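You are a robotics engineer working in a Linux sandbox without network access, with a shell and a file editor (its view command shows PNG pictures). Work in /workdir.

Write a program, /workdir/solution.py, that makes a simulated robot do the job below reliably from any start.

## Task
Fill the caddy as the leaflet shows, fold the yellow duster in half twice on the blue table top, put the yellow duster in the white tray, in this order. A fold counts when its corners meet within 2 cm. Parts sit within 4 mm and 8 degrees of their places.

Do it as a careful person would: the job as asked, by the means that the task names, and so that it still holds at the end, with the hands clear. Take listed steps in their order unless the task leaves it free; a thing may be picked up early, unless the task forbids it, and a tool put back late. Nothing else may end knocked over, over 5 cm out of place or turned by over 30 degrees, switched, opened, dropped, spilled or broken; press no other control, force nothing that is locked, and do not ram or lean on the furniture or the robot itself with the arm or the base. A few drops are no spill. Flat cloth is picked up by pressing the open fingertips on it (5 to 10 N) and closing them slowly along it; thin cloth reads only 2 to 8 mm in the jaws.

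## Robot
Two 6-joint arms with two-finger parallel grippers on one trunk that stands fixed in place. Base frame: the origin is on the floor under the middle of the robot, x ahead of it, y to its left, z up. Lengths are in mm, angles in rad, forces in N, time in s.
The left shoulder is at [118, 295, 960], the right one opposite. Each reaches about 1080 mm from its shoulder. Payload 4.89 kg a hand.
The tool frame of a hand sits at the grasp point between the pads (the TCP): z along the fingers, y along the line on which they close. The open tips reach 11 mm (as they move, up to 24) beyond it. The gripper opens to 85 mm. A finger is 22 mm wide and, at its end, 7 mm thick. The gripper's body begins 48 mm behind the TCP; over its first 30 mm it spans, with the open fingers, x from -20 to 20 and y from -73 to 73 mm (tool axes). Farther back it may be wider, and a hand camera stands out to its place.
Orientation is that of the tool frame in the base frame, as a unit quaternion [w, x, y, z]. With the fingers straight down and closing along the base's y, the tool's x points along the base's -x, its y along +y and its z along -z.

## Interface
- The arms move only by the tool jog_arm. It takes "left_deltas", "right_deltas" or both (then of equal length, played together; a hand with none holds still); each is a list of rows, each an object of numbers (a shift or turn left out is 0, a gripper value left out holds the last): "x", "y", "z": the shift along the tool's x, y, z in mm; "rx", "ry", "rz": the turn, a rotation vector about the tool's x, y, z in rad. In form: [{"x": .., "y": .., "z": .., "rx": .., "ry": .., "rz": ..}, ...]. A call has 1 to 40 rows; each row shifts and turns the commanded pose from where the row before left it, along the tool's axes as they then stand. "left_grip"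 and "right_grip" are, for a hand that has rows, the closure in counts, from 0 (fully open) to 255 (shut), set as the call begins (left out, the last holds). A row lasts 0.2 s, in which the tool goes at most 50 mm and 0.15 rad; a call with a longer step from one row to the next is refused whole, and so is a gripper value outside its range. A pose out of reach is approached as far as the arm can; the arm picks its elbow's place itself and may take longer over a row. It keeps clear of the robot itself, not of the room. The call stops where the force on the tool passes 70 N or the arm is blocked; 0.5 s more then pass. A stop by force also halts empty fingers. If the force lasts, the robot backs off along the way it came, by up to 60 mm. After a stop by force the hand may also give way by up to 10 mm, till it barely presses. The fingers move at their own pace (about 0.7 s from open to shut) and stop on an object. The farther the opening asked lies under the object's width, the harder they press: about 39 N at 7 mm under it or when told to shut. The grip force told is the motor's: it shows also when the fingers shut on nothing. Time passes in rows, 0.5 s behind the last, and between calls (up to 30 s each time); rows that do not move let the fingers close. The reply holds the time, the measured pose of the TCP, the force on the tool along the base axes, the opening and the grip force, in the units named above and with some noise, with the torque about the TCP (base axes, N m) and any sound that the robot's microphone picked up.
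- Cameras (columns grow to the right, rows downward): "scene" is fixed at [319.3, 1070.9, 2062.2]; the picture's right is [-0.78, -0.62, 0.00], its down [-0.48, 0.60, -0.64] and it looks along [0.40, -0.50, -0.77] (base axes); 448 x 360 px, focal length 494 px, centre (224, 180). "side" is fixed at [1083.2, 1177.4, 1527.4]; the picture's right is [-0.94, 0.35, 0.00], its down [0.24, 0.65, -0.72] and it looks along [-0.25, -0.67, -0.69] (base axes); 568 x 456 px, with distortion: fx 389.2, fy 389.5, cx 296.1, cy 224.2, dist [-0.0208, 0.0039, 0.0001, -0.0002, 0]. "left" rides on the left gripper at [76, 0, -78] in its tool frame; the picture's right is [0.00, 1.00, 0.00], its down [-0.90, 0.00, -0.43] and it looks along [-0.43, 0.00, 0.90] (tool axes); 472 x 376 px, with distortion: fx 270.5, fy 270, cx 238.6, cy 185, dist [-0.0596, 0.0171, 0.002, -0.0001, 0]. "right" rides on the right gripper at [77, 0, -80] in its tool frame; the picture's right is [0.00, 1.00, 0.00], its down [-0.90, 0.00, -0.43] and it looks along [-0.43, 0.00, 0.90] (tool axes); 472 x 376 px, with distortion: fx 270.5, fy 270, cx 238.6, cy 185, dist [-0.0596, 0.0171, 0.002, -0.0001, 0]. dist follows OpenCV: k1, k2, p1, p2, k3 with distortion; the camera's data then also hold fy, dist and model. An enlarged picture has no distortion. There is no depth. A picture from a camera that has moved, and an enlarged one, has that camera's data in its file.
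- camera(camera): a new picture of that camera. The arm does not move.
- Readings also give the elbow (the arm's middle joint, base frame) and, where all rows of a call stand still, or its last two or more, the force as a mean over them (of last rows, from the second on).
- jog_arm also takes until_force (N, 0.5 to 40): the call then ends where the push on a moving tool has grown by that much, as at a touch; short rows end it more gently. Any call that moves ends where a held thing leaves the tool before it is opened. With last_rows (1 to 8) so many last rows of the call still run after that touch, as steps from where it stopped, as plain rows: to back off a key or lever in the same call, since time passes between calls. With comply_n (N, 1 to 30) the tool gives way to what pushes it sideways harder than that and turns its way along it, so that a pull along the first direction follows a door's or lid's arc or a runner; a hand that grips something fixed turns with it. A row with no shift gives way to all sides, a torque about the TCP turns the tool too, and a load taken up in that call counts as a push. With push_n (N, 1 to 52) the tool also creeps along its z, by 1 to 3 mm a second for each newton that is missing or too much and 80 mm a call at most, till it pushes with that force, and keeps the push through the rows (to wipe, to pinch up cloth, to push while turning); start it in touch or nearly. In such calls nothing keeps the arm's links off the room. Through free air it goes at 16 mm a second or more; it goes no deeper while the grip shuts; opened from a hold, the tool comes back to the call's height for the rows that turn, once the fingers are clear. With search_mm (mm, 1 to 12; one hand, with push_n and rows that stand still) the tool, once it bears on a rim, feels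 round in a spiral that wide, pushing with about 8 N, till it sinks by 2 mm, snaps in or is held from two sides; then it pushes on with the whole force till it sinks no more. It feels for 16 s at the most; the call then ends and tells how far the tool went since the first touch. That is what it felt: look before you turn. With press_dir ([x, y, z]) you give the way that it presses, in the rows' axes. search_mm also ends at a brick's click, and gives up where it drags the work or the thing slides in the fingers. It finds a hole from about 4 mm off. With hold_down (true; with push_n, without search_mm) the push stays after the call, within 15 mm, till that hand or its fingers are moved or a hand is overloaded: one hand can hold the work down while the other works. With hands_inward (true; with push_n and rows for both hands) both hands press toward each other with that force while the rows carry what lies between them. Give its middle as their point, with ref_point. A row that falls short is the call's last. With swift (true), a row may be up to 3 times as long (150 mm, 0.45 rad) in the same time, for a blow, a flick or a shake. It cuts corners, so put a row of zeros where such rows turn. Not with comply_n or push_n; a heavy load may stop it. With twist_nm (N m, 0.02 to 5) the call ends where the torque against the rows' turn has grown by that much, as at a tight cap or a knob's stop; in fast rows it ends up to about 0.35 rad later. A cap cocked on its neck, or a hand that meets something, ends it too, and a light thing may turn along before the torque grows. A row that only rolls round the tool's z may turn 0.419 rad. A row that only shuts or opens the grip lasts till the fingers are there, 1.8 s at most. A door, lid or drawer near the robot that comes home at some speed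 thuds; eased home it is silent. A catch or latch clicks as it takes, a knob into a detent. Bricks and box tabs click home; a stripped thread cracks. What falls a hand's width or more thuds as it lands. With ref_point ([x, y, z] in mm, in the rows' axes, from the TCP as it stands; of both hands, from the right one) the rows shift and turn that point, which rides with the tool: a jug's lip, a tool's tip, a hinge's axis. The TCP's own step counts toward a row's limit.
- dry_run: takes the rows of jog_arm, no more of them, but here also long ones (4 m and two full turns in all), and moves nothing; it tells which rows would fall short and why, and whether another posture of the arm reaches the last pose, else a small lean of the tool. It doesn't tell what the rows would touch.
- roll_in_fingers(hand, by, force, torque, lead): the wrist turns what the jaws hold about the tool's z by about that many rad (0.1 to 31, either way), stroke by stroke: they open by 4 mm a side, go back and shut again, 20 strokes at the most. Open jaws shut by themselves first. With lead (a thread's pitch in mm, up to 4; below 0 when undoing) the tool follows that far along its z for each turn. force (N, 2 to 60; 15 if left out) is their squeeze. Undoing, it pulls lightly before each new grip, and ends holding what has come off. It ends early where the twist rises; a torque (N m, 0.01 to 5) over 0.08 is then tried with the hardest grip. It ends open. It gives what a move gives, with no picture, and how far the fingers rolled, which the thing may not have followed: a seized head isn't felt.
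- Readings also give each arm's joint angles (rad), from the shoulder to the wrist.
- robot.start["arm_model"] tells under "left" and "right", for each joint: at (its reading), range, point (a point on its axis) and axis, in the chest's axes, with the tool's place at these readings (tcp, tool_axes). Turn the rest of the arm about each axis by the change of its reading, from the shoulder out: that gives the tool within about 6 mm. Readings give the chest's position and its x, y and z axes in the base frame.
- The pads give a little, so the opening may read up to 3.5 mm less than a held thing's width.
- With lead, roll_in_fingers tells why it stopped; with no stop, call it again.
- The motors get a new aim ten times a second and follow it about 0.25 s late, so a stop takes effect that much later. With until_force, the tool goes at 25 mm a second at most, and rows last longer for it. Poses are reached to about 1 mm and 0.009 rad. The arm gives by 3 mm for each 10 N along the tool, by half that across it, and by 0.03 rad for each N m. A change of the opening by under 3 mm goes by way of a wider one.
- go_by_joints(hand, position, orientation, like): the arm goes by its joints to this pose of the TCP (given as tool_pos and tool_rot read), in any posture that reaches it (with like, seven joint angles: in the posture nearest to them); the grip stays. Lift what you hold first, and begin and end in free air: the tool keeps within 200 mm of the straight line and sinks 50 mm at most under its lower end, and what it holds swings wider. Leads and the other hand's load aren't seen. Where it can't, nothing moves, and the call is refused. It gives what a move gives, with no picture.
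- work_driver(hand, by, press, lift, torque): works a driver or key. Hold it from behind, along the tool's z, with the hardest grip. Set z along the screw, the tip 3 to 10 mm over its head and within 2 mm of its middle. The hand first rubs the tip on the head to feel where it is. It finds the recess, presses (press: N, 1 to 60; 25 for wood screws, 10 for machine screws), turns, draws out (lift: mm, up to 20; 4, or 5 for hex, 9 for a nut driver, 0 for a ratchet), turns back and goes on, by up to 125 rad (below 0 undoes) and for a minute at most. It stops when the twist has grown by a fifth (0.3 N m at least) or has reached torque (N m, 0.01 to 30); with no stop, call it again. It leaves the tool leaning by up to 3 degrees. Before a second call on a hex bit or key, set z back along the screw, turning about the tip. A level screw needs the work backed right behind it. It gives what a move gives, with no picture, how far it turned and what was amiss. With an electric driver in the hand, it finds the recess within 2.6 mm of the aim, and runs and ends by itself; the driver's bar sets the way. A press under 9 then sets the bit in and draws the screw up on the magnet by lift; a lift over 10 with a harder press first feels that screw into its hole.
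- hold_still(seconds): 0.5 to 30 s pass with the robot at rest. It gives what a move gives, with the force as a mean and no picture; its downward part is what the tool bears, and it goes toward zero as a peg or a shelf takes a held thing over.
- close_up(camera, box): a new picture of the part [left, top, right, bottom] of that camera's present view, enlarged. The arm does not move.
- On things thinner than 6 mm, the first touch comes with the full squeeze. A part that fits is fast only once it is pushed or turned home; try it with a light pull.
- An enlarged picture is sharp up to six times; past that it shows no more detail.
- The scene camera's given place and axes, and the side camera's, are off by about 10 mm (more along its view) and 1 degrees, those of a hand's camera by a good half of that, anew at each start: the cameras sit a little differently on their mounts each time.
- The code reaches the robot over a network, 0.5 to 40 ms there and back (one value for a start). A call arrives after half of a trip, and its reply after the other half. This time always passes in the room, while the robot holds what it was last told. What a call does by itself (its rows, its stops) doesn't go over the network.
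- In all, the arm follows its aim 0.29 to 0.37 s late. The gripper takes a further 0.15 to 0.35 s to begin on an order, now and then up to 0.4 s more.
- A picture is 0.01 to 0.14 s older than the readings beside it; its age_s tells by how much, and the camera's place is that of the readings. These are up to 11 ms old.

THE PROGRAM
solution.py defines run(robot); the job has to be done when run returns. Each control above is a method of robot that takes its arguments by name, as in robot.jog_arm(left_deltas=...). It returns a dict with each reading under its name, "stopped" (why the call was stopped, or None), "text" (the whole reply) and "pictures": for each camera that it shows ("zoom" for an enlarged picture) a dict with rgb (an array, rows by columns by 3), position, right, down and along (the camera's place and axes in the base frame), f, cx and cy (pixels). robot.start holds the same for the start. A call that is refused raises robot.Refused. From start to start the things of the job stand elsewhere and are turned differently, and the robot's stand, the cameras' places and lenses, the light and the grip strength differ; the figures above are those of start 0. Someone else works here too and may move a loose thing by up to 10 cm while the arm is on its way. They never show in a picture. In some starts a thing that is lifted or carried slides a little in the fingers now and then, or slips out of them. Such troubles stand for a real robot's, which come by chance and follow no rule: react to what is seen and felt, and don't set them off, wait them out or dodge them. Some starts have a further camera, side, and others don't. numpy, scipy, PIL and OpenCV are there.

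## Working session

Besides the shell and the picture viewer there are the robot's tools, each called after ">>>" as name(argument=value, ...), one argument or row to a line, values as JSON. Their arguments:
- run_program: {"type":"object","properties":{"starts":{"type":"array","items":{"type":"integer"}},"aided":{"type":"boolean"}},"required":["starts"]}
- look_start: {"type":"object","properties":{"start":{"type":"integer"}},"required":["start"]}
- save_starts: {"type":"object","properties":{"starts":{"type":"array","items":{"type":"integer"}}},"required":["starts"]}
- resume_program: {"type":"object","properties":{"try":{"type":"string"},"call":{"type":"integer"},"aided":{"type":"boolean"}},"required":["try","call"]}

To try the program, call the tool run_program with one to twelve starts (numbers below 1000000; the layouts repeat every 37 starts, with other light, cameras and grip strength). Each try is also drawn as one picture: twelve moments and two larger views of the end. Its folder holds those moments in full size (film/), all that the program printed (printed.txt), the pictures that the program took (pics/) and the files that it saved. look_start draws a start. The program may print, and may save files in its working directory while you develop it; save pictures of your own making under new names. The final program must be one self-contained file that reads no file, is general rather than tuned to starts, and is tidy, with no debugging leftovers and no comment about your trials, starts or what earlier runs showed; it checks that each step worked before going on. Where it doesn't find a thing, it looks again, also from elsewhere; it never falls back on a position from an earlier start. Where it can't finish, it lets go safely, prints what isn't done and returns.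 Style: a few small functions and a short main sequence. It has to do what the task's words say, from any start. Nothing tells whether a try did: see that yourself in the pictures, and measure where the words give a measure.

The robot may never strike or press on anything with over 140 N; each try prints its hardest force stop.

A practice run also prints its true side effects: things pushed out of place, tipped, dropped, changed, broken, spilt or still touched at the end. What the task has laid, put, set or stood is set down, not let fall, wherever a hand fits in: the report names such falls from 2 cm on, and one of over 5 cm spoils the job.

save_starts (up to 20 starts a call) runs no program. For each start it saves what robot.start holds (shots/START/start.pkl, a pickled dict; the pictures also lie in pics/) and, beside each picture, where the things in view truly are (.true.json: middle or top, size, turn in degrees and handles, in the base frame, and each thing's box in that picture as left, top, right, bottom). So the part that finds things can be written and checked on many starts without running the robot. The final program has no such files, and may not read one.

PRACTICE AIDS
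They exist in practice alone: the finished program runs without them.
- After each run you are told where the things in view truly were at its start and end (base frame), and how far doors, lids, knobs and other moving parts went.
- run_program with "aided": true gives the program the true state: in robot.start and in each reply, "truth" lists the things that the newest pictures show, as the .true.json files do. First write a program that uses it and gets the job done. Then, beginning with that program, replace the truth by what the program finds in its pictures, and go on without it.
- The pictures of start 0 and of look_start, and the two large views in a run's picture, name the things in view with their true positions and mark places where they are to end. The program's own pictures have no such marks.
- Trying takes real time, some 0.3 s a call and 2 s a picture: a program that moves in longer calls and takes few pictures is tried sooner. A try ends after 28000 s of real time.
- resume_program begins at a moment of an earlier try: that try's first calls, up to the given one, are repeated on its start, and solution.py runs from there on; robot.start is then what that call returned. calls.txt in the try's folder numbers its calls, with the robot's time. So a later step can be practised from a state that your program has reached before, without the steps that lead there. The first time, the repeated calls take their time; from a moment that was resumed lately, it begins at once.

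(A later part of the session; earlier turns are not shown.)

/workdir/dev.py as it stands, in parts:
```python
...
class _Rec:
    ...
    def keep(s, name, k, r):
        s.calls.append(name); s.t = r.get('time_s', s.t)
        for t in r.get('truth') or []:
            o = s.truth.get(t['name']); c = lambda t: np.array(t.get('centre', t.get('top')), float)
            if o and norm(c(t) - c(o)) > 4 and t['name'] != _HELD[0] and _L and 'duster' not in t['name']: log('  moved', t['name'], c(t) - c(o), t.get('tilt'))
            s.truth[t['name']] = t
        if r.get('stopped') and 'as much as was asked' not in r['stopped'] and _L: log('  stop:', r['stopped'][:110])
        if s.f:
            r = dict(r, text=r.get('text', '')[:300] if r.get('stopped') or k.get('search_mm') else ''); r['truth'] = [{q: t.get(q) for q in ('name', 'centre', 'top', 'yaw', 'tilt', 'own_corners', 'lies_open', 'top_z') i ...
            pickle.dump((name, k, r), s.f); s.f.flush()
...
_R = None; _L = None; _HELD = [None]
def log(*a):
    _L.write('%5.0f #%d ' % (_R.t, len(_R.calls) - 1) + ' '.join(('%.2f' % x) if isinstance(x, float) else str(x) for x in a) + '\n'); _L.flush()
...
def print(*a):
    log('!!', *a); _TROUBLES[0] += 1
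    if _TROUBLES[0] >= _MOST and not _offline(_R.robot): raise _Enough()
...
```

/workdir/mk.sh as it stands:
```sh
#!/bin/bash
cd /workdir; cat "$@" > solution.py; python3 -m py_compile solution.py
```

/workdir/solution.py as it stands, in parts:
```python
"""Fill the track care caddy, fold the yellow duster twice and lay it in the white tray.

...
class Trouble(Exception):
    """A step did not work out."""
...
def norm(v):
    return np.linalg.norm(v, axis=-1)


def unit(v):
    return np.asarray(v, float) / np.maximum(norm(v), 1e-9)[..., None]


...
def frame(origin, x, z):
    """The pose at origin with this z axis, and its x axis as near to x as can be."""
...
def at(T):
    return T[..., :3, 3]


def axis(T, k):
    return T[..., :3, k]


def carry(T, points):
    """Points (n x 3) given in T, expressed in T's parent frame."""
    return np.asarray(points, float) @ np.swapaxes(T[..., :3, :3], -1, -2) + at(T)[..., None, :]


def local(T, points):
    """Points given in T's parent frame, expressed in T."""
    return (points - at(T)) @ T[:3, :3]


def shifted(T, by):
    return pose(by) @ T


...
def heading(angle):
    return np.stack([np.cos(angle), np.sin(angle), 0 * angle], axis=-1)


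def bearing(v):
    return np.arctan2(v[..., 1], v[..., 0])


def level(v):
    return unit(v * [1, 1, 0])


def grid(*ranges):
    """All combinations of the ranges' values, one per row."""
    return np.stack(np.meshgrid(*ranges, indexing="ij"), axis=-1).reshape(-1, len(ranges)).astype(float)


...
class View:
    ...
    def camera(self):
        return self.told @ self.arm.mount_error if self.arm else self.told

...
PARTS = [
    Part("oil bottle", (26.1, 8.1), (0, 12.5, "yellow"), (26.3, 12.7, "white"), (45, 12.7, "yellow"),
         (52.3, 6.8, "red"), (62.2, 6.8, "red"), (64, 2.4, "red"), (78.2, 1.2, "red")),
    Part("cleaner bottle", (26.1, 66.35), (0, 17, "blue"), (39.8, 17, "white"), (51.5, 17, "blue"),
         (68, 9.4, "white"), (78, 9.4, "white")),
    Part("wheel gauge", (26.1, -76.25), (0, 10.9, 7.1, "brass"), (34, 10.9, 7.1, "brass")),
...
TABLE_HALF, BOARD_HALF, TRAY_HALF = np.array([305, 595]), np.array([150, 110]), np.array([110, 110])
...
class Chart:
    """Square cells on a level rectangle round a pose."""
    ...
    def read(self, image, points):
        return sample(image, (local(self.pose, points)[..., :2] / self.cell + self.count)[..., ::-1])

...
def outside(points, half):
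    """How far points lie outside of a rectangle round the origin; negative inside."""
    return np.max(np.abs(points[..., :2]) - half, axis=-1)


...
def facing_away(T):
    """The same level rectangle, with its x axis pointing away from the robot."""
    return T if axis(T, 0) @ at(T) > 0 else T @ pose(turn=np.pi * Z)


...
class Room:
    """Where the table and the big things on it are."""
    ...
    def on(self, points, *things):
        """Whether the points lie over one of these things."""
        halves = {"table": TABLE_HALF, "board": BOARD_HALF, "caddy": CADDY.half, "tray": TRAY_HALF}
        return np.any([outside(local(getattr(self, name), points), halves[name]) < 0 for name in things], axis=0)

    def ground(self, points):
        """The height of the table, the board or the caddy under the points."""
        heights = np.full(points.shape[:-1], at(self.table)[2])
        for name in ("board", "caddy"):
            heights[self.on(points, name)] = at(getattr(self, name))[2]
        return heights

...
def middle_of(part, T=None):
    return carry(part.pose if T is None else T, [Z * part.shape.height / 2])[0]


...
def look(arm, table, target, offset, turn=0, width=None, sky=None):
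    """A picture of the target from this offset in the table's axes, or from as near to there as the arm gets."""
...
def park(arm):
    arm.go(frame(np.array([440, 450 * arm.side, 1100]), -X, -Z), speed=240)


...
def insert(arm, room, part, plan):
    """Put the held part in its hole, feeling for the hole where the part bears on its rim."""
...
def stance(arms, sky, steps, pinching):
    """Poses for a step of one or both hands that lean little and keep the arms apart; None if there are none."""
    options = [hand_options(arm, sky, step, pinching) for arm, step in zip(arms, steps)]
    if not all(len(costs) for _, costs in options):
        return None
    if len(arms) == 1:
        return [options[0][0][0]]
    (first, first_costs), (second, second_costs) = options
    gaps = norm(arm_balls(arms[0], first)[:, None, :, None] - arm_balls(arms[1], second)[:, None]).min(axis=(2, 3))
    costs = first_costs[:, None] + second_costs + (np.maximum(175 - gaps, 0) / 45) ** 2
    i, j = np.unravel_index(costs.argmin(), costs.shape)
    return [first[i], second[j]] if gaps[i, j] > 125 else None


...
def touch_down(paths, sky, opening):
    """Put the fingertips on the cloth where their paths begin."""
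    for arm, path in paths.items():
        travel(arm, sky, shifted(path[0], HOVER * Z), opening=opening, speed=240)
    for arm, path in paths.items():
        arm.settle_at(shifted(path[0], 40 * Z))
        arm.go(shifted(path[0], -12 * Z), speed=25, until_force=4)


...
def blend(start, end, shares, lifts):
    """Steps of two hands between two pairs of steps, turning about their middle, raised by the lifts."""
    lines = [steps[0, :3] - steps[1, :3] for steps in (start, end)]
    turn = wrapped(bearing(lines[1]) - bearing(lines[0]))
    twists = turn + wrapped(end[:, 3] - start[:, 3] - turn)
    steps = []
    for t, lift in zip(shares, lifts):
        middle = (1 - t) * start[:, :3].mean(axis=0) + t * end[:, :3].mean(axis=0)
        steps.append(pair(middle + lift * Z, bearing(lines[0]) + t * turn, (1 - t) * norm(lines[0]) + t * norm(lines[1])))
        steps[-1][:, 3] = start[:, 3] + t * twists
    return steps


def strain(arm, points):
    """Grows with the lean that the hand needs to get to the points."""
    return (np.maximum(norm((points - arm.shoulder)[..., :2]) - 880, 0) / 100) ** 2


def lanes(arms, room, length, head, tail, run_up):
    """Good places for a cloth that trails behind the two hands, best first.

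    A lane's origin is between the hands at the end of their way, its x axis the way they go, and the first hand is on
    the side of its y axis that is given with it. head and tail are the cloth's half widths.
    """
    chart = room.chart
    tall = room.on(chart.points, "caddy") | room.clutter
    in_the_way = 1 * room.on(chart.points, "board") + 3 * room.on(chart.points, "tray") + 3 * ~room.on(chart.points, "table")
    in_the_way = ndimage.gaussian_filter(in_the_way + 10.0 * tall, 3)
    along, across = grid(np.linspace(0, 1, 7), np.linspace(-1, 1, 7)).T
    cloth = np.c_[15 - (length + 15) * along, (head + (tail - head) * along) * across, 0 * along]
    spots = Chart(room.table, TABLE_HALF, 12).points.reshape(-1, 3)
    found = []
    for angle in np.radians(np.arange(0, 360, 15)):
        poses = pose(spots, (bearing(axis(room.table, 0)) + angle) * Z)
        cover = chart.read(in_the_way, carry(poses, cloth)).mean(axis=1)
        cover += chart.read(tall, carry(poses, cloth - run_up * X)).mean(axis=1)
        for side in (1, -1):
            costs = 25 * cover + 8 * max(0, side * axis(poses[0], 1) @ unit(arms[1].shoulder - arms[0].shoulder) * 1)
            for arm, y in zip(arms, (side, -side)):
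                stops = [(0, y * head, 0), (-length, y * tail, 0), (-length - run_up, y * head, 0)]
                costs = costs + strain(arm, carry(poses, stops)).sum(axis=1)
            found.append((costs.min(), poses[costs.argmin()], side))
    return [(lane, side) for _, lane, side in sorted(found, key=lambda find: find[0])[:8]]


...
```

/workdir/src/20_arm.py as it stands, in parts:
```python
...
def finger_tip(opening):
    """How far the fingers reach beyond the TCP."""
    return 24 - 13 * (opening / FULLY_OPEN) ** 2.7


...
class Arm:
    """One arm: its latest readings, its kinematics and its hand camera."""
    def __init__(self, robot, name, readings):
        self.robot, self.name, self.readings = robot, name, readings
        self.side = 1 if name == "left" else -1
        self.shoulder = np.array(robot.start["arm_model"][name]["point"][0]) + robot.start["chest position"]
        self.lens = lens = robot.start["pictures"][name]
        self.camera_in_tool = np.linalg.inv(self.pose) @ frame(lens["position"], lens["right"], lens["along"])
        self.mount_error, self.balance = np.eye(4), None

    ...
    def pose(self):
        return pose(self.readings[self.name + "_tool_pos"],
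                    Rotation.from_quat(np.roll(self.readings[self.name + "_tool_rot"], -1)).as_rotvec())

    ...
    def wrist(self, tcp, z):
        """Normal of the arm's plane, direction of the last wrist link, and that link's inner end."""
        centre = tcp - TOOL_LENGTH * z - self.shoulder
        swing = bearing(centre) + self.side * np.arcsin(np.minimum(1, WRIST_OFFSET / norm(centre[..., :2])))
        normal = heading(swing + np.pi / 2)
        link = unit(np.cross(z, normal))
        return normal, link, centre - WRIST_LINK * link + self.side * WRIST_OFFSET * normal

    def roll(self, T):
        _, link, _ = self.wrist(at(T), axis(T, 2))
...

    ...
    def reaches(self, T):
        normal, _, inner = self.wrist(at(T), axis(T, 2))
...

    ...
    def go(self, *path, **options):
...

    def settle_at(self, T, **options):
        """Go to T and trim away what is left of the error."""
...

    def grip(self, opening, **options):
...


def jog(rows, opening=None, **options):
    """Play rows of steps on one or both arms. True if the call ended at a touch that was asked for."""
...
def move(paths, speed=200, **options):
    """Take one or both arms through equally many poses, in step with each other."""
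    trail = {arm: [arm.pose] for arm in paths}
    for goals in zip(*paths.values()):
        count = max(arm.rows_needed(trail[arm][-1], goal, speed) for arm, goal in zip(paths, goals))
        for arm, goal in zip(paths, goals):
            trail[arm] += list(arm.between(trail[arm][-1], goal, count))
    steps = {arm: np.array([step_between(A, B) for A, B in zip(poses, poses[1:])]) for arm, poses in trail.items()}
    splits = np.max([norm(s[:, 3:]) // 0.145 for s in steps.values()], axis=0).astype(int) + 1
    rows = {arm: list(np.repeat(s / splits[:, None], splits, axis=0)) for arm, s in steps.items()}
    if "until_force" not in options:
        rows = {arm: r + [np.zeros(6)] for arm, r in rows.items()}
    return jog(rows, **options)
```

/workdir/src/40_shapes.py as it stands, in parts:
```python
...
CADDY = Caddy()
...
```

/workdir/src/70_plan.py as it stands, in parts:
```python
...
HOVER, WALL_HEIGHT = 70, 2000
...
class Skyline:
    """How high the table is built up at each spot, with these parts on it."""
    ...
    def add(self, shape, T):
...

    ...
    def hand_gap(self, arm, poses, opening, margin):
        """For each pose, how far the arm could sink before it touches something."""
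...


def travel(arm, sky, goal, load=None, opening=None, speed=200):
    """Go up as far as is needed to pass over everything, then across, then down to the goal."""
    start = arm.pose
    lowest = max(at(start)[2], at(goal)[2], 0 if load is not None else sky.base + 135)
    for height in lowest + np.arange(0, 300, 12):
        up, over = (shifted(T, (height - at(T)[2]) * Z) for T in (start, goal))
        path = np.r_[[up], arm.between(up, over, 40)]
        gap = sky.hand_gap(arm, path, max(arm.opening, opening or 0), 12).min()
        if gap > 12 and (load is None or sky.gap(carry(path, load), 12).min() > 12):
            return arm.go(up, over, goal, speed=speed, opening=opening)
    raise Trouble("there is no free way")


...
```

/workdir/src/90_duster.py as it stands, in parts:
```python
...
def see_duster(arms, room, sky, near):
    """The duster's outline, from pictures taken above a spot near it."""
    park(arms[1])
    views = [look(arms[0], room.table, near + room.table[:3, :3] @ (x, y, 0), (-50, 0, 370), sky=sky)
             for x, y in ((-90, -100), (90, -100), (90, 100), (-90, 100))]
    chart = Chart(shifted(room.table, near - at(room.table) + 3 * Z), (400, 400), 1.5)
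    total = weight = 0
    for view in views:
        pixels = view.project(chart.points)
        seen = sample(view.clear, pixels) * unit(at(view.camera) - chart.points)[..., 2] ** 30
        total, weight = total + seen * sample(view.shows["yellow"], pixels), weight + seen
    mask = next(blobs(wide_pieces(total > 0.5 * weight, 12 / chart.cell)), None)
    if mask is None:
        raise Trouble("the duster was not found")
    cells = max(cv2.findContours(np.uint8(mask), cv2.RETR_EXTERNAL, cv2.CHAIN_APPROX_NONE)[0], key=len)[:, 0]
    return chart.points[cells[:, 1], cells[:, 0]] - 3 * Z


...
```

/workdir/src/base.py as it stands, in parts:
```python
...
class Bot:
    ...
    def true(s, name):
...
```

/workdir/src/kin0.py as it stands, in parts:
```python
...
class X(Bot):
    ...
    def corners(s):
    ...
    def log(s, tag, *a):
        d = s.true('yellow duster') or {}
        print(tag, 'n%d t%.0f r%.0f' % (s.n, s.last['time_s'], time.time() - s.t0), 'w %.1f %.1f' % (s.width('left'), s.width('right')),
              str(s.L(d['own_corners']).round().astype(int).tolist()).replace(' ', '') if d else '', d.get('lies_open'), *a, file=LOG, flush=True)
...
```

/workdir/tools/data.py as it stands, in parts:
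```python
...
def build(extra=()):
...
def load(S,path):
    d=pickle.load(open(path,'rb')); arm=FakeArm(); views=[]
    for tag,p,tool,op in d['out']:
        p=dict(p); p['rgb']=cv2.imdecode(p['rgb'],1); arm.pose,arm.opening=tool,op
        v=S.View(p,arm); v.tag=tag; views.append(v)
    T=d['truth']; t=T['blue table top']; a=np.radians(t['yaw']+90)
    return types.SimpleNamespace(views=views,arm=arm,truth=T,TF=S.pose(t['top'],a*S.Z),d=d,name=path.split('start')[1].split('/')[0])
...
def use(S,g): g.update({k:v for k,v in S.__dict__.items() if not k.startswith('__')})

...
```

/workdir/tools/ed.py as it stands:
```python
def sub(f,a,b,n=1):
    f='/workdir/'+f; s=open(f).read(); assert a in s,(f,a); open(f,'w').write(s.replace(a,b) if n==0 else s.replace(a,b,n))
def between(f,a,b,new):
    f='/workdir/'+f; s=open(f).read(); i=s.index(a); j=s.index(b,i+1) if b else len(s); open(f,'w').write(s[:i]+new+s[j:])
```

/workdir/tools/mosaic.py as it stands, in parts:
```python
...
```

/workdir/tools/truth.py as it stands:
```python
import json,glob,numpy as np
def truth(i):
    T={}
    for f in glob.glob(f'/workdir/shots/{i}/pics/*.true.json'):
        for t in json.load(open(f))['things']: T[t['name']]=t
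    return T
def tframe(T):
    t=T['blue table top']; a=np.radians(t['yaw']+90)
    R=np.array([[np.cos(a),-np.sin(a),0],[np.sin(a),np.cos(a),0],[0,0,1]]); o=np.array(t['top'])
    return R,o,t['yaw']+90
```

```bash
cd /workdir; cp src/85_hands.py /tmp/85_old.py; cp src/90_duster.py /tmp/90_old.py; mkdir -p old; cp /tmp/85_old.py /tmp/90_old.py exp.py old/
python3 - <<'EOF'
import sys; sys.path.insert(0,'tools')
from ed import *
sub('src/20_arm.py','''        rows = {arm: r + [np.zeros(6)] for arm, r in rows.items()}
    return jog(rows, **options)
''','''        rows = {arm: r + [np.zeros(6)] for arm, r in rows.items()}
    touched = jog(rows, **options)
    if not touched and any(norm(at(arm.pose) - at(path[-1])) > 20 for arm, path in paths.items()):
        raise Trouble("a move fell short")
    return touched
''')
sub('src/70_plan.py','''def travel(arm, sky, goal, load=None, opening=None, speed=200):
    """Go up as far as is needed to pass over everything, then across, then down to the goal."""
    start = arm.pose
    lowest = max(at(start)[2], at(goal)[2], 0 if load is not None else sky.base + 135)
''','''def travel(arm, sky, goal, load=None, opening=None, speed=200, low=False):
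    """Go up as far as is needed to pass over everything, then across, then down to the goal."""
    start = arm.pose
    lowest = max(0 if low else at(start)[2], at(goal)[2], 0 if load is not None else sky.base + 135)
''')
EOF
cat > src/85_hands.py <<'EOF'
# ---------------------------------------------------------------- hands on cloth
# A step of a hand is x, y, z of its fingertips, the bearing along which it closes, and how far its palm tips that way.

LEANS = np.radians(np.arange(-60, 61, 7.5))
BALL_RADII = np.r_[50, 55, 50, 50, np.full(14, 55), 105, 85]


def wrapped(angle):
    return (angle + np.pi) % (2 * np.pi) - np.pi


def hand_options(arm, sky, step, flip, pinching):
    """The best poses of the hand for a step, and their costs. To pinch, it may only lean along the fingertips."""
    lean, tilt, swing = (grid(LEANS[3:-3], [0], LEANS[2:-2:3]) if pinching else grid(LEANS, LEANS[::2], [0])).T
    out = heading(step[3] + swing)
    ridge, tipped = np.cross(Z, out), (step[4] + tilt)[:, None]
    fingers = np.sin(lean)[:, None] * ridge - np.cos(lean)[:, None] * (np.sin(tipped) * out + np.cos(tipped) * Z)
    poses = frame(step[:3] + np.outer(11 * np.abs(np.sin(lean)), Z), flip * ridge, fingers) @ pose(-finger_tip(0) * Z)
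    costs = lean ** 2 + tilt ** 2 + 2 * swing ** 2
    best = np.flatnonzero(arm.reaches(poses) & (fingers[:, 2] < -0.4))
    best = best[np.argsort(costs[best])][:50]
    best = best[sky.hand_gap(arm, poses[best], 40 if pinching else 15, 3) > -12]
    return poses[best], costs[best]


def arm_balls(arm, poses):
    """Centres of balls that fill the hand, the wrist, the forearm and the upper arm."""
    links = arm.links(poses)
    aside = -135 * arm.side * arm.wrist(at(poses), axis(poses, 2))[0]
    upper = np.stack([links[:, -1] + aside, (links[:, -1] + arm.shoulder) / 2 + aside], axis=1)
    return np.concatenate([carry(poses, [(0, 0, -45), (0, 0, -105), (55, 0, -100), (0, 0, -170)]), links, upper], axis=1)


def stance(arms, sky, steps, flips, pinching):
    """Poses for a step of one or both hands that lean little and keep the arms apart; None if there are none."""
    options = [hand_options(arm, sky, step, flip, pinching) for arm, step, flip in zip(arms, steps, flips)]
    if not all(len(costs) for _, costs in options):
        return None
    if len(arms) == 1:
        return [options[0][0][0]]
    (first, first_costs), (second, second_costs) = options
    distances = norm(arm_balls(arms[0], first)[:, None, :, None] - arm_balls(arms[1], second)[:, None])
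    gaps = np.min(distances - BALL_RADII - BALL_RADII[:, None], axis=(2, 3))
    costs = first_costs[:, None] + second_costs + (np.maximum(55 - gaps, 0) / 45) ** 2
    i, j = np.unravel_index(costs.argmin(), costs.shape)
    return [first[i], second[j]] if gaps[i, j] > 12 else None


def hand_paths(arms, sky, steps):
    """Each hand's poses for these steps (steps x hands x 5), of which the first is a pinch; None if one fails."""
    steps, poses = np.array(steps, float), []
    rolls = [np.unwrap(arm.roll(frame(steps[:, k, :3], heading(steps[:, k, 3] + np.pi / 2), -Z))) for k, arm in enumerate(arms)]
    flips = [np.sign(np.cos((roll.max() + roll.min()) / 2)) for roll in rolls]
    for step in steps:
        poses.append(stance(arms, sky, step, flips, not poses))
        if poses[-1] is None:
            return None
    return dict(zip(arms, np.swapaxes(poses, 0, 1)))


def follow(paths, part=slice(1, None), **options):
    return move({arm: path[part] for arm, path in paths.items()}, **options)


def touch_down(paths, sky, opening):
    """Put the fingertips on the cloth where their paths begin."""
    for arm, path in paths.items():
        travel(arm, sky, shifted(path[0], HOVER * Z), opening=opening, speed=240, low=True)
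    for arm, path in paths.items():
        arm.settle_at(shifted(path[0], 25 * Z))
        arm.go(shifted(path[0], -12 * Z), speed=25, until_force=4)


def pair(middle, angle, span):
    """The places of two hands that stand this far apart along a line."""
    return middle + np.outer((span / 2, -span / 2), heading(np.float64(angle)))


def blend(start, end, shares, lifts):
    """Steps of two hands between two pairs of steps, turning about their middle, raised by the lifts."""
    lines = [steps[0, :3] - steps[-1, :3] for steps in (start, end)]
    turn = wrapped(bearing(lines[1]) - bearing(lines[0]))
    change = end - start
    change[:, 3] = turn + wrapped(change[:, 3] - turn)
    steps = start + np.multiply.outer(shares, change)
    for step, t, lift in zip(steps, shares, lifts):
        span = (1 - t) * norm(lines[0]) + t * norm(lines[1])
        step[:, :3] = pair(step[:, :3].mean(axis=0) + lift * Z, bearing(lines[0]) + t * turn, span)[:len(step)]
    return list(steps)


def strain(arm, points):
    """Grows with the lean that the hand needs to get to the points."""
    return (np.maximum(norm((points - arm.shoulder)[..., :2]) - 880, 0) / 100) ** 2


def lanes(arms, room, length, head, tail, run_up):
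    """Good places for a cloth that trails behind the two hands, best first.

    A lane's origin is between the hands at the end of their way, its x axis the way they go, and the first hand is on
    the side of its y axis that is given with it. head and tail are the cloth's half widths.
    """
    chart = room.chart
    tall = room.on(chart.points, "caddy") | room.clutter
    in_the_way = 2 * room.on(chart.points, "board") + 3 * room.on(chart.points, "tray") + 4 * ~room.on(chart.points, "table")
    in_the_way = ndimage.gaussian_filter(in_the_way + 10.0 * tall, 3)
    along, across = grid(np.linspace(0, 1, 7), np.linspace(-1, 1, 7)).T
    cloth = np.c_[20 - (length + 20) * along, (head + (tail - head) * along) * across, 0 * along]
    spots = Chart(room.table, TABLE_HALF, 8).points.reshape(-1, 3)
    spots = spots[norm(spots - at(room.board)) < 600]
    found = []
    for angle in np.radians(np.arange(0, 360, 15)):
        poses = pose(spots, (bearing(axis(room.table, 0)) + angle) * Z)
        cover = chart.read(in_the_way, carry(poses, cloth)).mean(axis=1)
        cover += chart.read(tall, carry(poses, cloth - run_up * X)).mean(axis=1)
        for side in (1, -1):
            costs = 40 * cover + 8 * max(0, side * axis(poses[0], 1) @ unit(arms[1].shoulder - arms[0].shoulder) - 0.2)
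            for arm, y in zip(arms, (side, -side)):
                stops = [(0, y * head, 0), (-length, y * tail, 0), (-length - run_up, y * head, 0)]
                costs = costs + strain(arm, carry(poses, stops)).sum(axis=1)
            found.append((costs.min(), poses[costs.argmin()], side))
    return [(lane, side) for _, lane, side in sorted(found, key=lambda find: find[0])[:8]]
EOF
cat > lab.py <<'EOF'

# ======== lab: experiments on the true state
import os, sys, json, glob
def ticket():
    for k in range(99):
        try: os.mkdir('/tmp/queue/%d' % k); return k
        except FileExistsError: pass
G = SimpleNamespace()
def true_corners(): return np.array(_R.truth['yellow duster']['own_corners'], float)
def tf(p): return str(local(G.room.table, np.asarray(p)[..., :3]).round().astype(int).tolist()).replace(' ', '')
def note(tag):
    d = _R.truth.get('yellow duster') or {}
    log(tag, 'w %.1f %.1f' % (G.arms[0].opening, G.arms[1].opening), tf(true_corners()), d.get('lies_open'))
def tip(arm): return carry(arm.pose, [finger_tip(arm.opening) * Z])[0]
def peek(arms, width=70):
    for arm in arms:
        lens = arm.lens; p = local(arm.pose @ arm.camera_in_tool, tip(arm)); size = np.array(lens['rgb'].shape[1::-1])
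        m = np.array([lens['cx'], lens['cy']]) + lens['f'] * p[:2] / p[2]; half = size * lens['f'] * width / p[2] / size[1] / 2
        m = np.clip(m, half, size - half); _R.close_up(camera=arm.name, box=np.r_[m - half, m + half].tolist())
def lab_room(robot, layout=None):
    start = robot.start
    if 'arm_model' not in start:
        robot.start = pickle.load(open('/workdir/shots/%d/start.pkl' % layout, 'rb'))
    readings = dict(robot.start)
    arms = [Arm(robot, name, readings) for name in ('left', 'right')]
    readings.update({k: v for k, v in start.items() if k != 'pictures'})
    if layout is None:
        for layout in range(37):
            T = {t['name']: t for f in glob.glob('/workdir/shots/%d/pics/*.true.json' % layout) for t in json.load(open(f))['things']}
            if all(norm(np.subtract(t['centre'], T[n]['centre'])) < 4 for n, t in _R.truth.items() if n in T and t.get('centre')): break
        for arm in arms: park(arm)
    else: T = {t['name']: t for f in glob.glob('/workdir/shots/%d/pics/*.true.json' % layout) for t in json.load(open(f))['things']}
    _R.camera(camera='scene'); T.update(_R.truth)
    t = T['blue table top']; room = Room(facing_away(pose(t['top'], np.radians(t['yaw'] + 90) * Z)))
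    room.board, room.caddy = room.table @ pose((-110, 270, 9)), room.table @ pose((-32, 270, 31))
    t = T['white tray']; room.tray = pose(np.add(t['centre'], 11 * Z), np.radians(t['yaw']) * Z)
    own = room.chart.own
    room.clutter = (outside(own - (175, 360, 0), (95, 150)) < 0) | (norm(own - (175, -30, 0)) < 100) | (own[..., 0] > 305)
    G.arms = arms = sorted(arms, key=lambda arm: norm(arm.shoulder - at(room.table))); G.room = room
    for part in PARTS:
        t = T[part.name]; h = part.shape.height
        part.pose = pose(t['centre'], np.radians(t['yaw'] + 90) * Z) @ pose(turn=(t['tilt'] > 45) * np.pi / 2 * X) @ pose(-h / 2 * Z)
    log('layout', layout); return arms, room, T
def clear_parts(arm, room, T):
    spots = [room.table @ pose((-250 + 60 * k, 430, 0)) for k in range(3)] if arm.side > 0 else [room.table @ pose((-255 + 60 * k, -560, 0)) for k in range(3)]
    for part in PARTS:
        if local(room.table, middle_of(part))[1] > 175: continue
        c = middle_of(part); low = part.pose[2, 2] < 0.7
        hold = frame(c * [1, 1, 0] + (760 + 4 if low else c[2] + part.shape.height / 2 - 2) * Z, axis(part.pose, 2) if low else axis(part.pose, 0), -Z)
        if abs(arm.roll(hold)) > 1.6: hold = hold @ pose(turn=np.pi * Z)
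        sky = Skyline(room, PARTS); travel(arm, sky, shifted(hold, 70 * Z), opening=60, speed=240); arm.go(hold); arm.grip(0); part.pose = None
        goal = shifted(hold, (at(spots.pop()) - c) * [1, 1, 0]); arm.go(shifted(hold, 170 * Z), shifted(goal, 170 * Z), shifted(goal, 12 * Z), speed=240)
        arm.go(shifted(goal, -12 * Z), speed=25, until_force=3); arm.grip(70); arm.go(shifted(goal, 170 * Z), speed=240)
def overview_shot():
    park(G.arms[1]); look(G.arms[0], G.room.table, true_corners().mean(axis=0) * [1, 1, 0] + 740 * Z, (-60, 0, 400), sky=G.sky)

DUSTER = 325
def style(opening, bite, tilt, keep, steps=1, force=7): return SimpleNamespace(opening=opening, bite=bite, tilt=np.radians(tilt), keep=keep, steps=steps, force=force)
PLAIN = style(40, 38, 0, 0)
def steps_at(points, outs, tilt=0): return np.c_[points, bearing(outs) + 0 * points[:, 0], np.full(len(points), tilt)]
def bite_at(edges, outs, s):
    p = edges - (s.bite - s.opening / 2) * outs; p[:, 2] = G.room.ground(p)
    return steps_at(p, outs, s.tilt)
def closed(start, s): return start - np.c_[heading(start[:, 3]) * s.keep * s.opening / 2, np.zeros((len(start), 2))]
def pinch(paths, start, s):
    touch_down(paths, G.sky, s.opening)
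    for w in np.linspace(s.opening, 0, s.steps + 1)[1:]:
        rows = {arm: [np.r_[arm.pose[:3, :3].T @ (-heading(st[3]) * s.keep * s.opening / 2 / s.steps), 0, 0, 0], np.zeros(6)] for arm, st in zip(paths, start)}
        if w == 0: rows = {arm: r + [np.zeros(6)] * 3 for arm, r in rows.items()}
        jog(rows, opening=w, push_n=s.force)
    note('pinched'); peek(paths)
    if min(arm.opening for arm in paths) < 1: raise Trouble('missed')
def let_loose(arms, opening=40, back=False):
    jog({arm: [np.zeros(6)] for arm in arms}, opening=opening)
    if back: note('opened'); peek(arms)
    away = {arm: -45 * axis(arm.pose, 2) if back else 40 * Z for arm in arms}
    move({arm: [shifted(arm.pose, away[arm])] for arm in arms}, speed=60)
    if back: peek(arms, 110)
    move({arm: [shifted(arm.pose, 50 * Z - 15 * level(at(arm.pose) - arm.shoulder))] for arm in arms}, speed=150); note('loose')
def effort(arms, steps):
    steps = np.array(steps)[..., :3]
    crossing = unit(steps[:, 0] - steps[:, -1]) @ unit(arms[-1].shoulder - arms[0].shoulder)
    return sum(strain(arm, steps[:, k]).max() for k, arm in enumerate(arms)) + 8 * max(crossing.max() - 0.2, 0)
def easiest(arms, ways, extra=0):
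    for k in np.argsort(np.array([effort(arms, steps) for steps in ways]) + extra)[:14]:
        paths = hand_paths(arms, G.sky, ways[k])
        if paths: return paths, k
    raise Trouble('no way')
def leans(paths): return ' '.join(str(np.degrees(np.arccos(-p[:, 2, 2].clip(-1, 1))).round().astype(int).tolist()).replace(' ', '') for p in paths.values())
def spread(start0, s, span, tent, tilt=0, z=12):
    arms, room, ways, extra = G.arms, G.room, [], []
    length, head, tail = (215, 230, 0) if tent else (DUSTER - s.bite, 162, 162)
    for rank, (lane, side) in enumerate(lanes(arms, room, length, head, tail, 75)[:4]):
        def stop(x, z, span=span, tilt=0):
            line = side * axis(lane, 1)
            return steps_at(pair(carry(lane, [(x, 0, z)])[0], bearing(line), span), np.array([line, -line]) if tent else axis(lane, 0), tilt)
        for start in (start0, start0[::-1]):
            down = [stop(-length - 75, length + 20), stop(-length - 5, length - 25), stop(-length / 2, length / 2 - 8), stop(0, z, tilt=tilt)]
            first = stop(-length - 75, length + 50, min(span, norm(start[0, :3] - start[1, :3]) + 60))
            twist = wrapped(start[:, 3] - first[:, 3] - (bearing(start[0] - start[1]) - bearing(first[0] - first[1])))
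            if not tent and np.abs(twist).mean() > 2: continue
            ways.append([start, *blend(closed(start, s), first, (0, 0.25, 0.6, 1), (80, 0.55 * length, 0.35 * length, 0)), *down]); extra.append(0.5 * rank)
    paths, k = easiest(arms, ways, np.array(extra))
    log('tent' if tent else 'sheet', tf(ways[k][0]), tf(ways[k][-1]), leans(paths))
    pinch(paths, ways[k][0], s)
    follow(paths, slice(1, 5), speed=160)
    follow(paths, slice(5, 6), speed=120); note('hung')
    follow(paths, slice(6, None), speed=110); note('laid'); peek(arms)
    let_loose(arms); peek(arms, 110)
def folding(corners, targets, s, f, single=None):
    """corners, targets: 2x3"""
    lines = [level(ends[1] - ends[0]) for ends in (corners, targets)]
    outs = [np.cross(Z, line) * np.sign(np.cross(Z, line) @ (corners - targets).mean(axis=0)) for line in lines]
    span = min(norm(corners[1] - corners[0]), DUSTER) - 2 * f.side
    edges = corners.mean(axis=0) + np.outer((-span / 2, span / 2), lines[0])
    ends = targets.mean(axis=0) + np.outer((2 - span / 2, span / 2 - 2), lines[1]) + (s.bite + f.short) * outs[1]
    if single is not None: edges, ends = corners[:1] + single * lines[0], targets[:1] + single * lines[1] + (s.bite + f.short) * outs[1]
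    ends[:, 2] = G.room.ground(ends)
    start, end = bite_at(edges, outs[0], s), steps_at(ends, outs[1], -np.radians(f.tilt))
    return [start, *blend(closed(start, s), end, np.array((0.02, 0.17, 0.35, 0.55, 0.8, 0.96, 1)), (25, 72, 105, 108, 72, 26, f.z))]
def carry_over(arms, ways, s, f):
    paths, k = easiest(arms, ways); log('fold', tf(ways[k][0]), tf(ways[k][-1]), leans(paths))
    pinch(paths, ways[k][0], s); follow(paths, speed=100); note('over'); log('  force', *[a.force for a in arms]); peek(arms)
    let_loose(arms, f.release, back=True); return k
def gaps(C, pairs): return [int(norm(C[a] - C[b])) for a, b in pairs]
def attempt(f, *a, **k):
    try: return f(*a, **k)
    except Trouble as t: log('!!', t); let_loose(G.arms); return None
def flatten(s, rounds=4):
    for k in range(rounds):
        C = true_corners(); mid = np.array(_R.truth['yellow duster']['centre'], float); share = _R.truth['yellow duster']['lies_open']
        sides = norm(C - np.roll(C, 1, axis=0))
        if share > 0.9 and sides.min() > 295: return True
        if share < 0.3:
            i = [1, 3]; outs = level(C[i] - mid); attempt(spread, bite_at(C[i], outs, PLAIN), PLAIN, 400, True)
        else:
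            def way(j):
                P = C[[j, j - 1]]; line = level(P[1] - P[0]); out = np.cross(Z, line) * np.sign(np.cross(Z, line) @ (P.mean(axis=0) - mid))
                return P, line, out
            js = sorted(range(4), key=lambda j: -min(sides[j], 305) + 0.5 * (C[j, 2] + C[j - 1, 2]) + 3 * min(effort(G.arms, [C[[j, j - 1]]]), effort(G.arms, [C[[j - 1, j]]])))
            P, line, out = way(js[0]); use = s if share > 0.6 else PLAIN; side = 14 if share > 0.6 else 24
            attempt(spread, bite_at(P + side * np.array([line, -line]), out, use), use, DUSTER - 2 * side - (4 if share > 0.6 else 0), False)
        overview_shot(); note('state')
    return _R.truth['yellow duster']['lies_open'] > 0.8
def fold_one(s, f):
    C = true_corners(); orders = [np.roll(o, k) for o in (np.arange(4), np.arange(4)[::-1]) for k in range(4)]
    k = attempt(carry_over, G.arms, [folding(C[o[:2]], C[o[:1:-1]], s, f) for o in orders], s, f)
    if k is None: return None
    overview_shot(); o = orders[k]; log('FOLD1', o, gaps(true_corners(), [(o[0], o[3]), (o[1], o[2])])); return o
def fold_two(o, s, f, single):
    C = true_corners(); stacks = np.array([(C[o[0]] + C[o[3]]) / 2, (C[o[1]] + C[o[2]]) / 2]); mid = np.array(_R.truth['yellow duster']['centre'], float)
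    line = level(stacks[1] - stacks[0]); inward = np.cross(Z, line) * np.sign(np.cross(Z, line) @ (mid - stacks.mean(axis=0)))
    ways = [folding(np.array([a, a + 150 * inward]), np.array([b, b + 150 * inward]), s, f, single) for a, b in (stacks, stacks[::-1])]
    k = attempt(carry_over, G.arms[:1], ways, s, f)
    overview_shot(); C = true_corners(); log('FOLD2', int(norm(C[:, None] - C).max())); return k
def lift_test(s):
    C = true_corners(); mid = np.array(_R.truth['yellow duster']['centre'], float); out = level(C.mean(axis=0) - mid)
    start = bite_at(C.mean(axis=0)[None], out, s); up = closed(start, s)
    way = [start, up + (0, 0, 40, 0, 0), up + np.r_[-60 * out + 150 * Z, 0, 0], up + np.r_[-10 * out + 40 * Z, 0, 0], up + (0, 0, 8, 0, 0)]
    paths, k = easiest(G.arms[:1], [way]); pinch(paths, start, s); follow(paths, slice(1, 3), speed=120); note('LIFTED'); peek(paths)
    follow(paths, slice(3, None), speed=120); let_loose(G.arms[:1], 25); overview_shot()
def release_style(tilt, release=14, z=7, short=0, side=14): return SimpleNamespace(tilt=tilt, release=release, z=z, short=short, side=side)
EOF
cat > exp.py <<'EOF'

STYLES = [style(40, 30, 0, 0), style(40, 32, 6, 1, 4), style(28, 22, 8, 1, 3), style(24, 28, 0, 0), style(30, 22, 8, -1, 3), style(30, 24, 7, 0)]
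def _run(robot):
    k = ticket(); s = STYLES[k % 6]; f = release_style((45, 20)[k // 6 % 2]); log('variant', k, vars(s), vars(f))
    arms, room, T = lab_room(robot)
    clear_parts(arms[0], room, T); G.sky = Skyline(room, PARTS); overview_shot(); note('heap')
    if not flatten(s): return
    o = fold_one(s, f)
    if o is None: return
    if fold_two(o, s, f, (45, 75)[k // 6 % 2]) is not None: attempt(lift_test, style(44, 40, 8, 0))
EOF
mkdir -p keep; mv src/90_duster.py keep/90_duster_old.py
./mk.sh src/[0-9]*.py dev.py lab.py exp.py; python3 -c "import ast;ast.parse(open('solution.py').read())"; rm -rf /tmp/queue; mkdir /tmp/queue; chmod 777 /tmp/queue
python3 - <<'EOF'
import sys; sys.path.insert(0,'/workdir/tools')
from data import *
from truth import truth
S=build(); use(S,globals()); np.set_printoptions(suppress=True,precision=0,linewidth=220)
for i in (15,28,20,3,22,6,17,26):
    T=truth(i); t=T['blue table top']; F=facing_away(pose(t['top'],np.radians(t['yaw']+90)*Z))
    print(i,[(p.name,local(F,np.array(T[p.name]['centre'])),T[p.name]['tilt'],T[p.name]['yaw'],T[p.name]['size']) for p in PARTS if not 175<local(F,np.array(T[p.name]['centre']))[1]<380])
EOF
```

```text
15 [('oil bottle', array([-269.,  131.,   39.]), 0, -110.0, [25.0, 25.0, 78.0]), ('grease pot', array([-174.,  174.,   26.]), 0, 86.0, [39.0, 39.0, 34.0]), ('wheel brush', array([-276.,  498.,   18.]), 0, -70.0, [40.0, 16.0, 36.0])]
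28 [('wheel gauge', array([-281.,  132.,   17.]), 0, 5.0, [14.0, 22.0, 34.0]), ('wheel brush', array([-130.,  129.,    8.]), 90, 154.0, [40.0, 16.0, 36.0])]
20 [('grease pot', array([-261.,  100.,   17.]), 0, 162.0, [39.0, 39.0, 34.0]), ('abrasive block', array([-182.,  162.,   25.]), 0, -179.0, [50.0, 20.0, 32.0])]
3 [('oil bottle', array([-245.,  117.,   12.]), 90, 179.0, [25.0, 25.0, 78.0]), ('cleaner bottle', array([-77.,  99.,  39.]), 0, 68.0, [33.0, 33.0, 78.0])]
22 [('oil bottle', array([-256.,  166.,   48.]), 0, -9.0, [25.0, 25.0, 78.0]), ('abrasive block', array([-21.,  97.,  16.]), 0, -47.0, [50.0, 20.0, 32.0])]
6 [('oil bottle', array([-57.,  95.,  39.]), 0, 134.0, [25.0, 25.0, 78.0]), ('wheel gauge', array([-288.,  168.,   11.]), 90, -119.0, [14.0, 22.0, 34.0])]
17 [('grease pot', array([-127.,  173.,   26.]), 0, 12.0, [39.0, 39.0, 34.0]), ('abrasive block', array([-255.,   93.,   16.]), 0, 98.0, [50.0, 20.0, 32.0])]
26 [('oil bottle', array([-217.,   76.,   39.]), 0, 117.0, [25.0, 25.0, 78.0]), ('wheel brush', array([-262.,   96.,   18.]), 0, -74.0, [40.0, 16.0, 36.0])]
```

```bash
cd /workdir; python3 - <<'EOF'
import sys; sys.path.insert(0,'tools')
from ed import *
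sub('lab.py','room.table @ pose((-32, 270, 31))','room.table @ pose((-32, 270, 31), np.pi / 2 * Z * (CADDY.half[0] > CADDY.half[1]))')
sub('lab.py','opening=60, speed=240','opening=68, speed=240')
sub('lab.py','arm.grip(70)','arm.grip(68)')
EOF
./mk.sh src/[0-9]*.py dev.py lab.py exp.py
cat > /tmp/t.py <<'EOF'
# offline check of the planners
import sys,time; sys.path.insert(0,'/workdir/tools')
from data import *
from truth import truth
S=build(['/workdir/dev.py','/workdir/lab.py']); use(S,globals())
S.log=lambda *a: sys.stdout.write(' '.join(map(str,a))+'\n'); S.park=lambda a:None
for name in ('pinch','follow','peek','let_loose','note','overview_shot'): setattr(S,name,lambda *a,**k:None)
for lay in (15,22,17):
    st=pickle.load(open(f'shots/{lay}/start.pkl','rb')); T=truth(lay); T.setdefault('white tray',dict(centre=[880,-150,751],yaw=10))
    rb=types.SimpleNamespace(start=st,truth=T,camera=lambda **k:None); S._R=rb
    arms,room,T=S.lab_room(rb)
    for p in S.PARTS: p.pose=None
    S.G.sky=S.Skyline(room,S.PARTS); s=S.style(40,32,6,1,4); f=S.release_style(45); t=time.time()
    S.flatten(s,1); d=T['yellow duster']
    d.update(own_corners=carry(room.table,[(-272,-135,1),(44,-128,20),(-273,-139,3),(-224,149,1)]),lies_open=0.5,centre=carry(room.table,[(-160,-40,0)])[0]); S.flatten(s,1)
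    d.update(own_corners=carry(room.table,[(-290,-175,1),(35,-175,1),(35,150,1),(-290,150,1)]),lies_open=0.85,centre=carry(room.table,[(-128,-12,0)])[0]); S.flatten(s,1); o=S.fold_one(s,f)
    C=d['own_corners']; C[o[0]]=C[o[3]]; C[o[1]]=C[o[2]]; S.fold_two(o,s,f,45); S.lift_test(s); sys.stdout.write('%.1f\n'%(time.time()-t))
EOF
python3 /tmp/t.py
```

```text
layout 15
tent [[-215,20,0],[-86,-89,0]] [[29,37,12],[-253,-245,12]] [0,0,0,0,0,0,0,0,0] [8,15,8,0,8,0,0,0,0]
sheet [[20,-111,0],[-248,-116,0]] [[16,98,12],[16,-178,12]] [0,8,0,0,0,0,0,0,0] [0,8,0,0,0,0,0,0,17]
sheet [[-278,136,0],[-278,-161,0]] [[34,104,12],[-258,104,12]] [6,6,5,2,33,27,21,0,0] [6,6,5,2,0,8,0,17,15]
fold [[21,-163,0],[-276,-163,0]] [[19,118,7],[-274,118,7]] [10,9,8,12,40,41,31,33] [6,5,3,8,7,16,15,23]
  force [ 0.7 -0.5  0. ] [-0.8 -0.3 -0.9]
FOLD1 [1 0 3 2] [325, 325]
fold [[23,105,0]] [[-258,105,7]] [6,5,3,12,22,35,43,45]
  force [ 0.7 -0.5  0. ]
FOLD2 325
5.2
layout 22
tent [[-215,20,0],[-86,-89,0]] [[21,37,12],[-261,-245,12]] [0,0,0,0,0,0,0,0,15] [23,23,15,0,0,0,0,0,0]
!! no way
!! no way
fold [[21,-163,0],[-276,-163,0]] [[19,118,7],[-274,118,7]] [31,25,23,19,42,35,43,31] [23,9,3,8,10,13,19,17]
  force [ 0.  -0.1 -0.9] [ 0.1  0.4 -0.5]
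FOLD1 [1 0 3 2] [325, 325]
fold [[-278,105,0]] [[3,105,7]] [6,5,3,12,7,5,8,15]
  force [ 0.  -0.1 -0.9]
FOLD2 325
5.1
layout 17
tent [[-87,-90,0],[-216,19,0]] [[21,101,12],[-261,-181,12]] [15,0,8,8,0,15,15,0,0] [15,15,8,8,17,15,17,21,27]
sheet [[20,-111,0],[-248,-116,0]] [[27,-200,12],[-250,-200,12]] [0,0,0,0,0,0,0,0,0] [8,17,15,15,15,15,8,8,17]
sheet [[-278,-161,0],[-278,136,0]] [[35,-200,12],[-258,-200,12]] [6,6,5,2,0,0,0,0,0] [6,6,5,8,15,15,8,8,17]
fold [[21,138,0],[-276,138,0]] [[19,-143,7],[-274,-143,7]] [16,5,3,12,22,35,43,45] [6,5,3,12,7,9,47,52]
  force [-0.1  0.5  0.1] [-0.4  0.  -0.7]
FOLD1 [2 3 0 1] [324, 325]
fold [[23,-130,0]] [[-258,-130,7]] [6,5,3,12,22,35,43,45]
  force [-0.1  0.5  0.1]
FOLD2 325
6.2
```

```bash
cd /workdir; cat >> /tmp/t.py <<'EOF'
EOF
sed -i 's/for lay in (15,22,17):/_st=S.stance\ndef st2(arms,sky,steps,flips,pin):\n    r=_st(arms,sky,steps,flips,pin)\n    if r is None: S.log("  fail",S.tf(steps),np.degrees(steps[:,3]).round(),[len(S.hand_options(a,sky,s,f,pin)[1]) for a,s,f in zip(arms,steps,flips)])\n    return r\nS.stance=st2\nfor lay in (22,):/' /tmp/t.py; python3 /tmp/t.py
```

```text
layout 22
tent [[-215,20,0],[-86,-89,0]] [[21,37,12],[-261,-245,12]] [0,0,0,0,0,0,0,0,15] [23,23,15,0,0,0,0,0,0]
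  fail [[-251,-118,0],[-210,122,0]] [170. 170.] [50, 5]
  fail [[-251,-118,0],[-210,122,0]] [170. 170.] [50, 3]
  fail [[-251,-118,0],[-210,122,0]] [170. 170.] [50, 5]
  fail [[-251,-118,0],[-210,122,0]] [170. 170.] [50, 3]
!! no way
  fail [[-278,-161,0],[-278,136,0]] [180. 180.] [50, 10]
  fail [[-278,-161,0],[-278,136,0]] [180. 180.] [50, 7]
  fail [[-278,-161,0],[-278,136,0]] [180. 180.] [50, 10]
  fail [[-278,-161,0],[-278,136,0]] [180. 180.] [50, 7]
!! no way
  fail [[3,134,7],[3,-159,7]] [-180. -180.] [12, 0]
fold [[21,-163,0],[-276,-163,0]] [[19,118,7],[-274,118,7]] [31,25,23,19,42,35,43,31] [23,9,3,8,10,13,19,17]
  force [ 0.  -0.1 -0.9] [ 0.1  0.4 -0.5]
FOLD1 [1 0 3 2] [325, 325]
fold [[-278,105,0]] [[3,105,7]] [6,5,3,12,7,5,8,15]
  force [ 0.  -0.1 -0.9]
FOLD2 325
5.5
```

```bash
cd /workdir; python3 - <<'EOF'
import sys; sys.path.insert(0,'tools')
from ed import *
between('lab.py','        def stop(x, z, span=span, tilt=0):','    paths, k = easiest(arms, ways, np.array(extra))','''        for start in (start0, start0[::-1]):
            line = side * axis(lane, 1)
            ahead = np.sign(np.cross(start[0, :3] - start[1, :3], heading(start[:, 3]).sum(axis=0))[2] * np.cross(line, axis(lane, 0))[2])
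            stop = lambda x, z, span=span, tilt=0: steps_at(pair(carry(lane, [(x, 0, z)])[0], bearing(line), span), np.array([line, -line]) if tent else ahead * axis(lane, 0), tilt)
            down = [stop(-length - 75, length + 20), stop(-length - 5, length - 25), stop(-length / 2, length / 2 - 8), stop(0, z, tilt=0 if tent or ahead > 0 else -tilt)]
            first = stop(-length - 75, length + 50, min(span, norm(start[0, :3] - start[1, :3]) + 60))
            ways.append([start, *blend(closed(start, s), first, (0, 0.25, 0.6, 1), (80, 0.55 * length, 0.35 * length, 0)), *down]); extra.append(0.5 * rank)
''')
sub('lab.py',"tf(ways[k][-1]), leans(paths))\n    pinch(paths, ways[k][0], s)\n","tf(ways[k][-1]), leans(paths), 'flap', 'ahead' if heading(ways[k][-1][0, 3]) @ (ways[k][-1] - ways[k][-2])[0, :3] > 0 else 'behind')\n    pinch(paths, ways[k][0], s)\n")
sub('lab.py','def spread(start0, s, span, tent, tilt=0, z=12):','def spread(start0, s, span, tent, tilt=0.5, z=10):')
EOF
grep -n "def between" -A6 tools/ed.py; sed -i 's/for lay in (22,)/for lay in (22,20,17)/' /tmp/t.py; python3 /tmp/t.py | grep -v force; ./mk.sh src/[0-9]*.py dev.py lab.py exp.py
```

```text
3:def between(f,a,b,new):
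4-    f='/workdir/'+f; s=open(f).read(); i=s.index(a); j=s.index(b,i+1) if b else len(s); open(f,'w').write(s[:i]+new+s[j:])
layout 22
tent [[-215,20,0],[-86,-89,0]] [[21,37,10],[-261,-245,10]] [0,0,0,0,0,0,0,0,15] [23,23,15,0,0,0,0,0,0] flap behind
sheet [[-210,122,0],[-251,-118,0]] [[8,98,10],[8,-178,10]] [0,0,0,0,0,0,0,0,16] [0,0,0,0,0,0,0,8,32] flap behind
sheet [[-278,136,0],[-278,-161,0]] [[16,106,10],[16,-186,10]] [6,6,5,2,0,0,0,0,16] [6,6,5,2,0,0,0,8,32] flap behind
  fail [[3,134,7],[3,-159,7]] [-180. -180.] [12, 0]
fold [[21,-163,0],[-276,-163,0]] [[19,118,7],[-274,118,7]] [31,25,23,19,42,35,43,31] [23,9,3,8,10,13,19,17]
FOLD1 [1 0 3 2] [325, 325]
fold [[-278,105,0]] [[3,105,7]] [6,5,3,12,7,5,8,15]
FOLD2 325
5.9
layout 20
tent [[-215,20,0],[-86,-89,0]] [[21,21,10],[-261,-261,10]] [0,0,0,0,0,0,0,0,0] [23,23,15,0,8,0,0,0,0] flap behind
sheet [[20,-111,0],[-248,-116,0]] [[8,114,10],[8,-162,10]] [8,8,0,0,0,0,0,0,0] [8,15,0,0,0,0,0,8,30] flap ahead
sheet [[-278,136,0],[-278,-161,0]] [[16,122,10],[16,-170,10]] [6,6,5,2,0,0,0,0,1] [6,6,5,2,0,0,0,8,34] flap behind
fold [[21,-163,0],[-276,-163,0]] [[19,118,7],[-274,118,7]] [16,16,8,14,22,35,43,37] [10,9,12,3,11,13,19,38]
FOLD1 [1 0 3 2] [325, 325]
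fold [[-278,105,0]] [[3,105,7]] [6,5,3,12,22,5,2,0]
FOLD2 325
5.4
layout 17
tent [[-87,-90,0],[-216,19,0]] [[21,101,10],[-261,-181,10]] [15,0,8,8,0,15,15,0,0] [15,15,8,8,17,15,17,21,27] flap ahead
sheet [[20,-111,0],[-248,-116,0]] [[27,-200,10],[-250,-200,10]] [0,0,0,0,0,0,0,0,0] [8,17,15,15,15,15,8,8,17] flap ahead
sheet [[-278,-161,0],[-278,136,0]] [[35,-200,10],[-258,-200,10]] [6,6,5,2,0,0,0,0,0] [6,6,5,8,15,15,8,8,17] flap ahead
fold [[21,138,0],[-276,138,0]] [[19,-143,7],[-274,-143,7]] [16,5,3,12,22,35,43,45] [6,5,3,12,7,9,47,52]
FOLD1 [2 3 0 1] [324, 325]
fold [[23,-130,0]] [[-258,-130,7]] [6,5,3,12,22,35,43,45]
FOLD2 325
5.6
```

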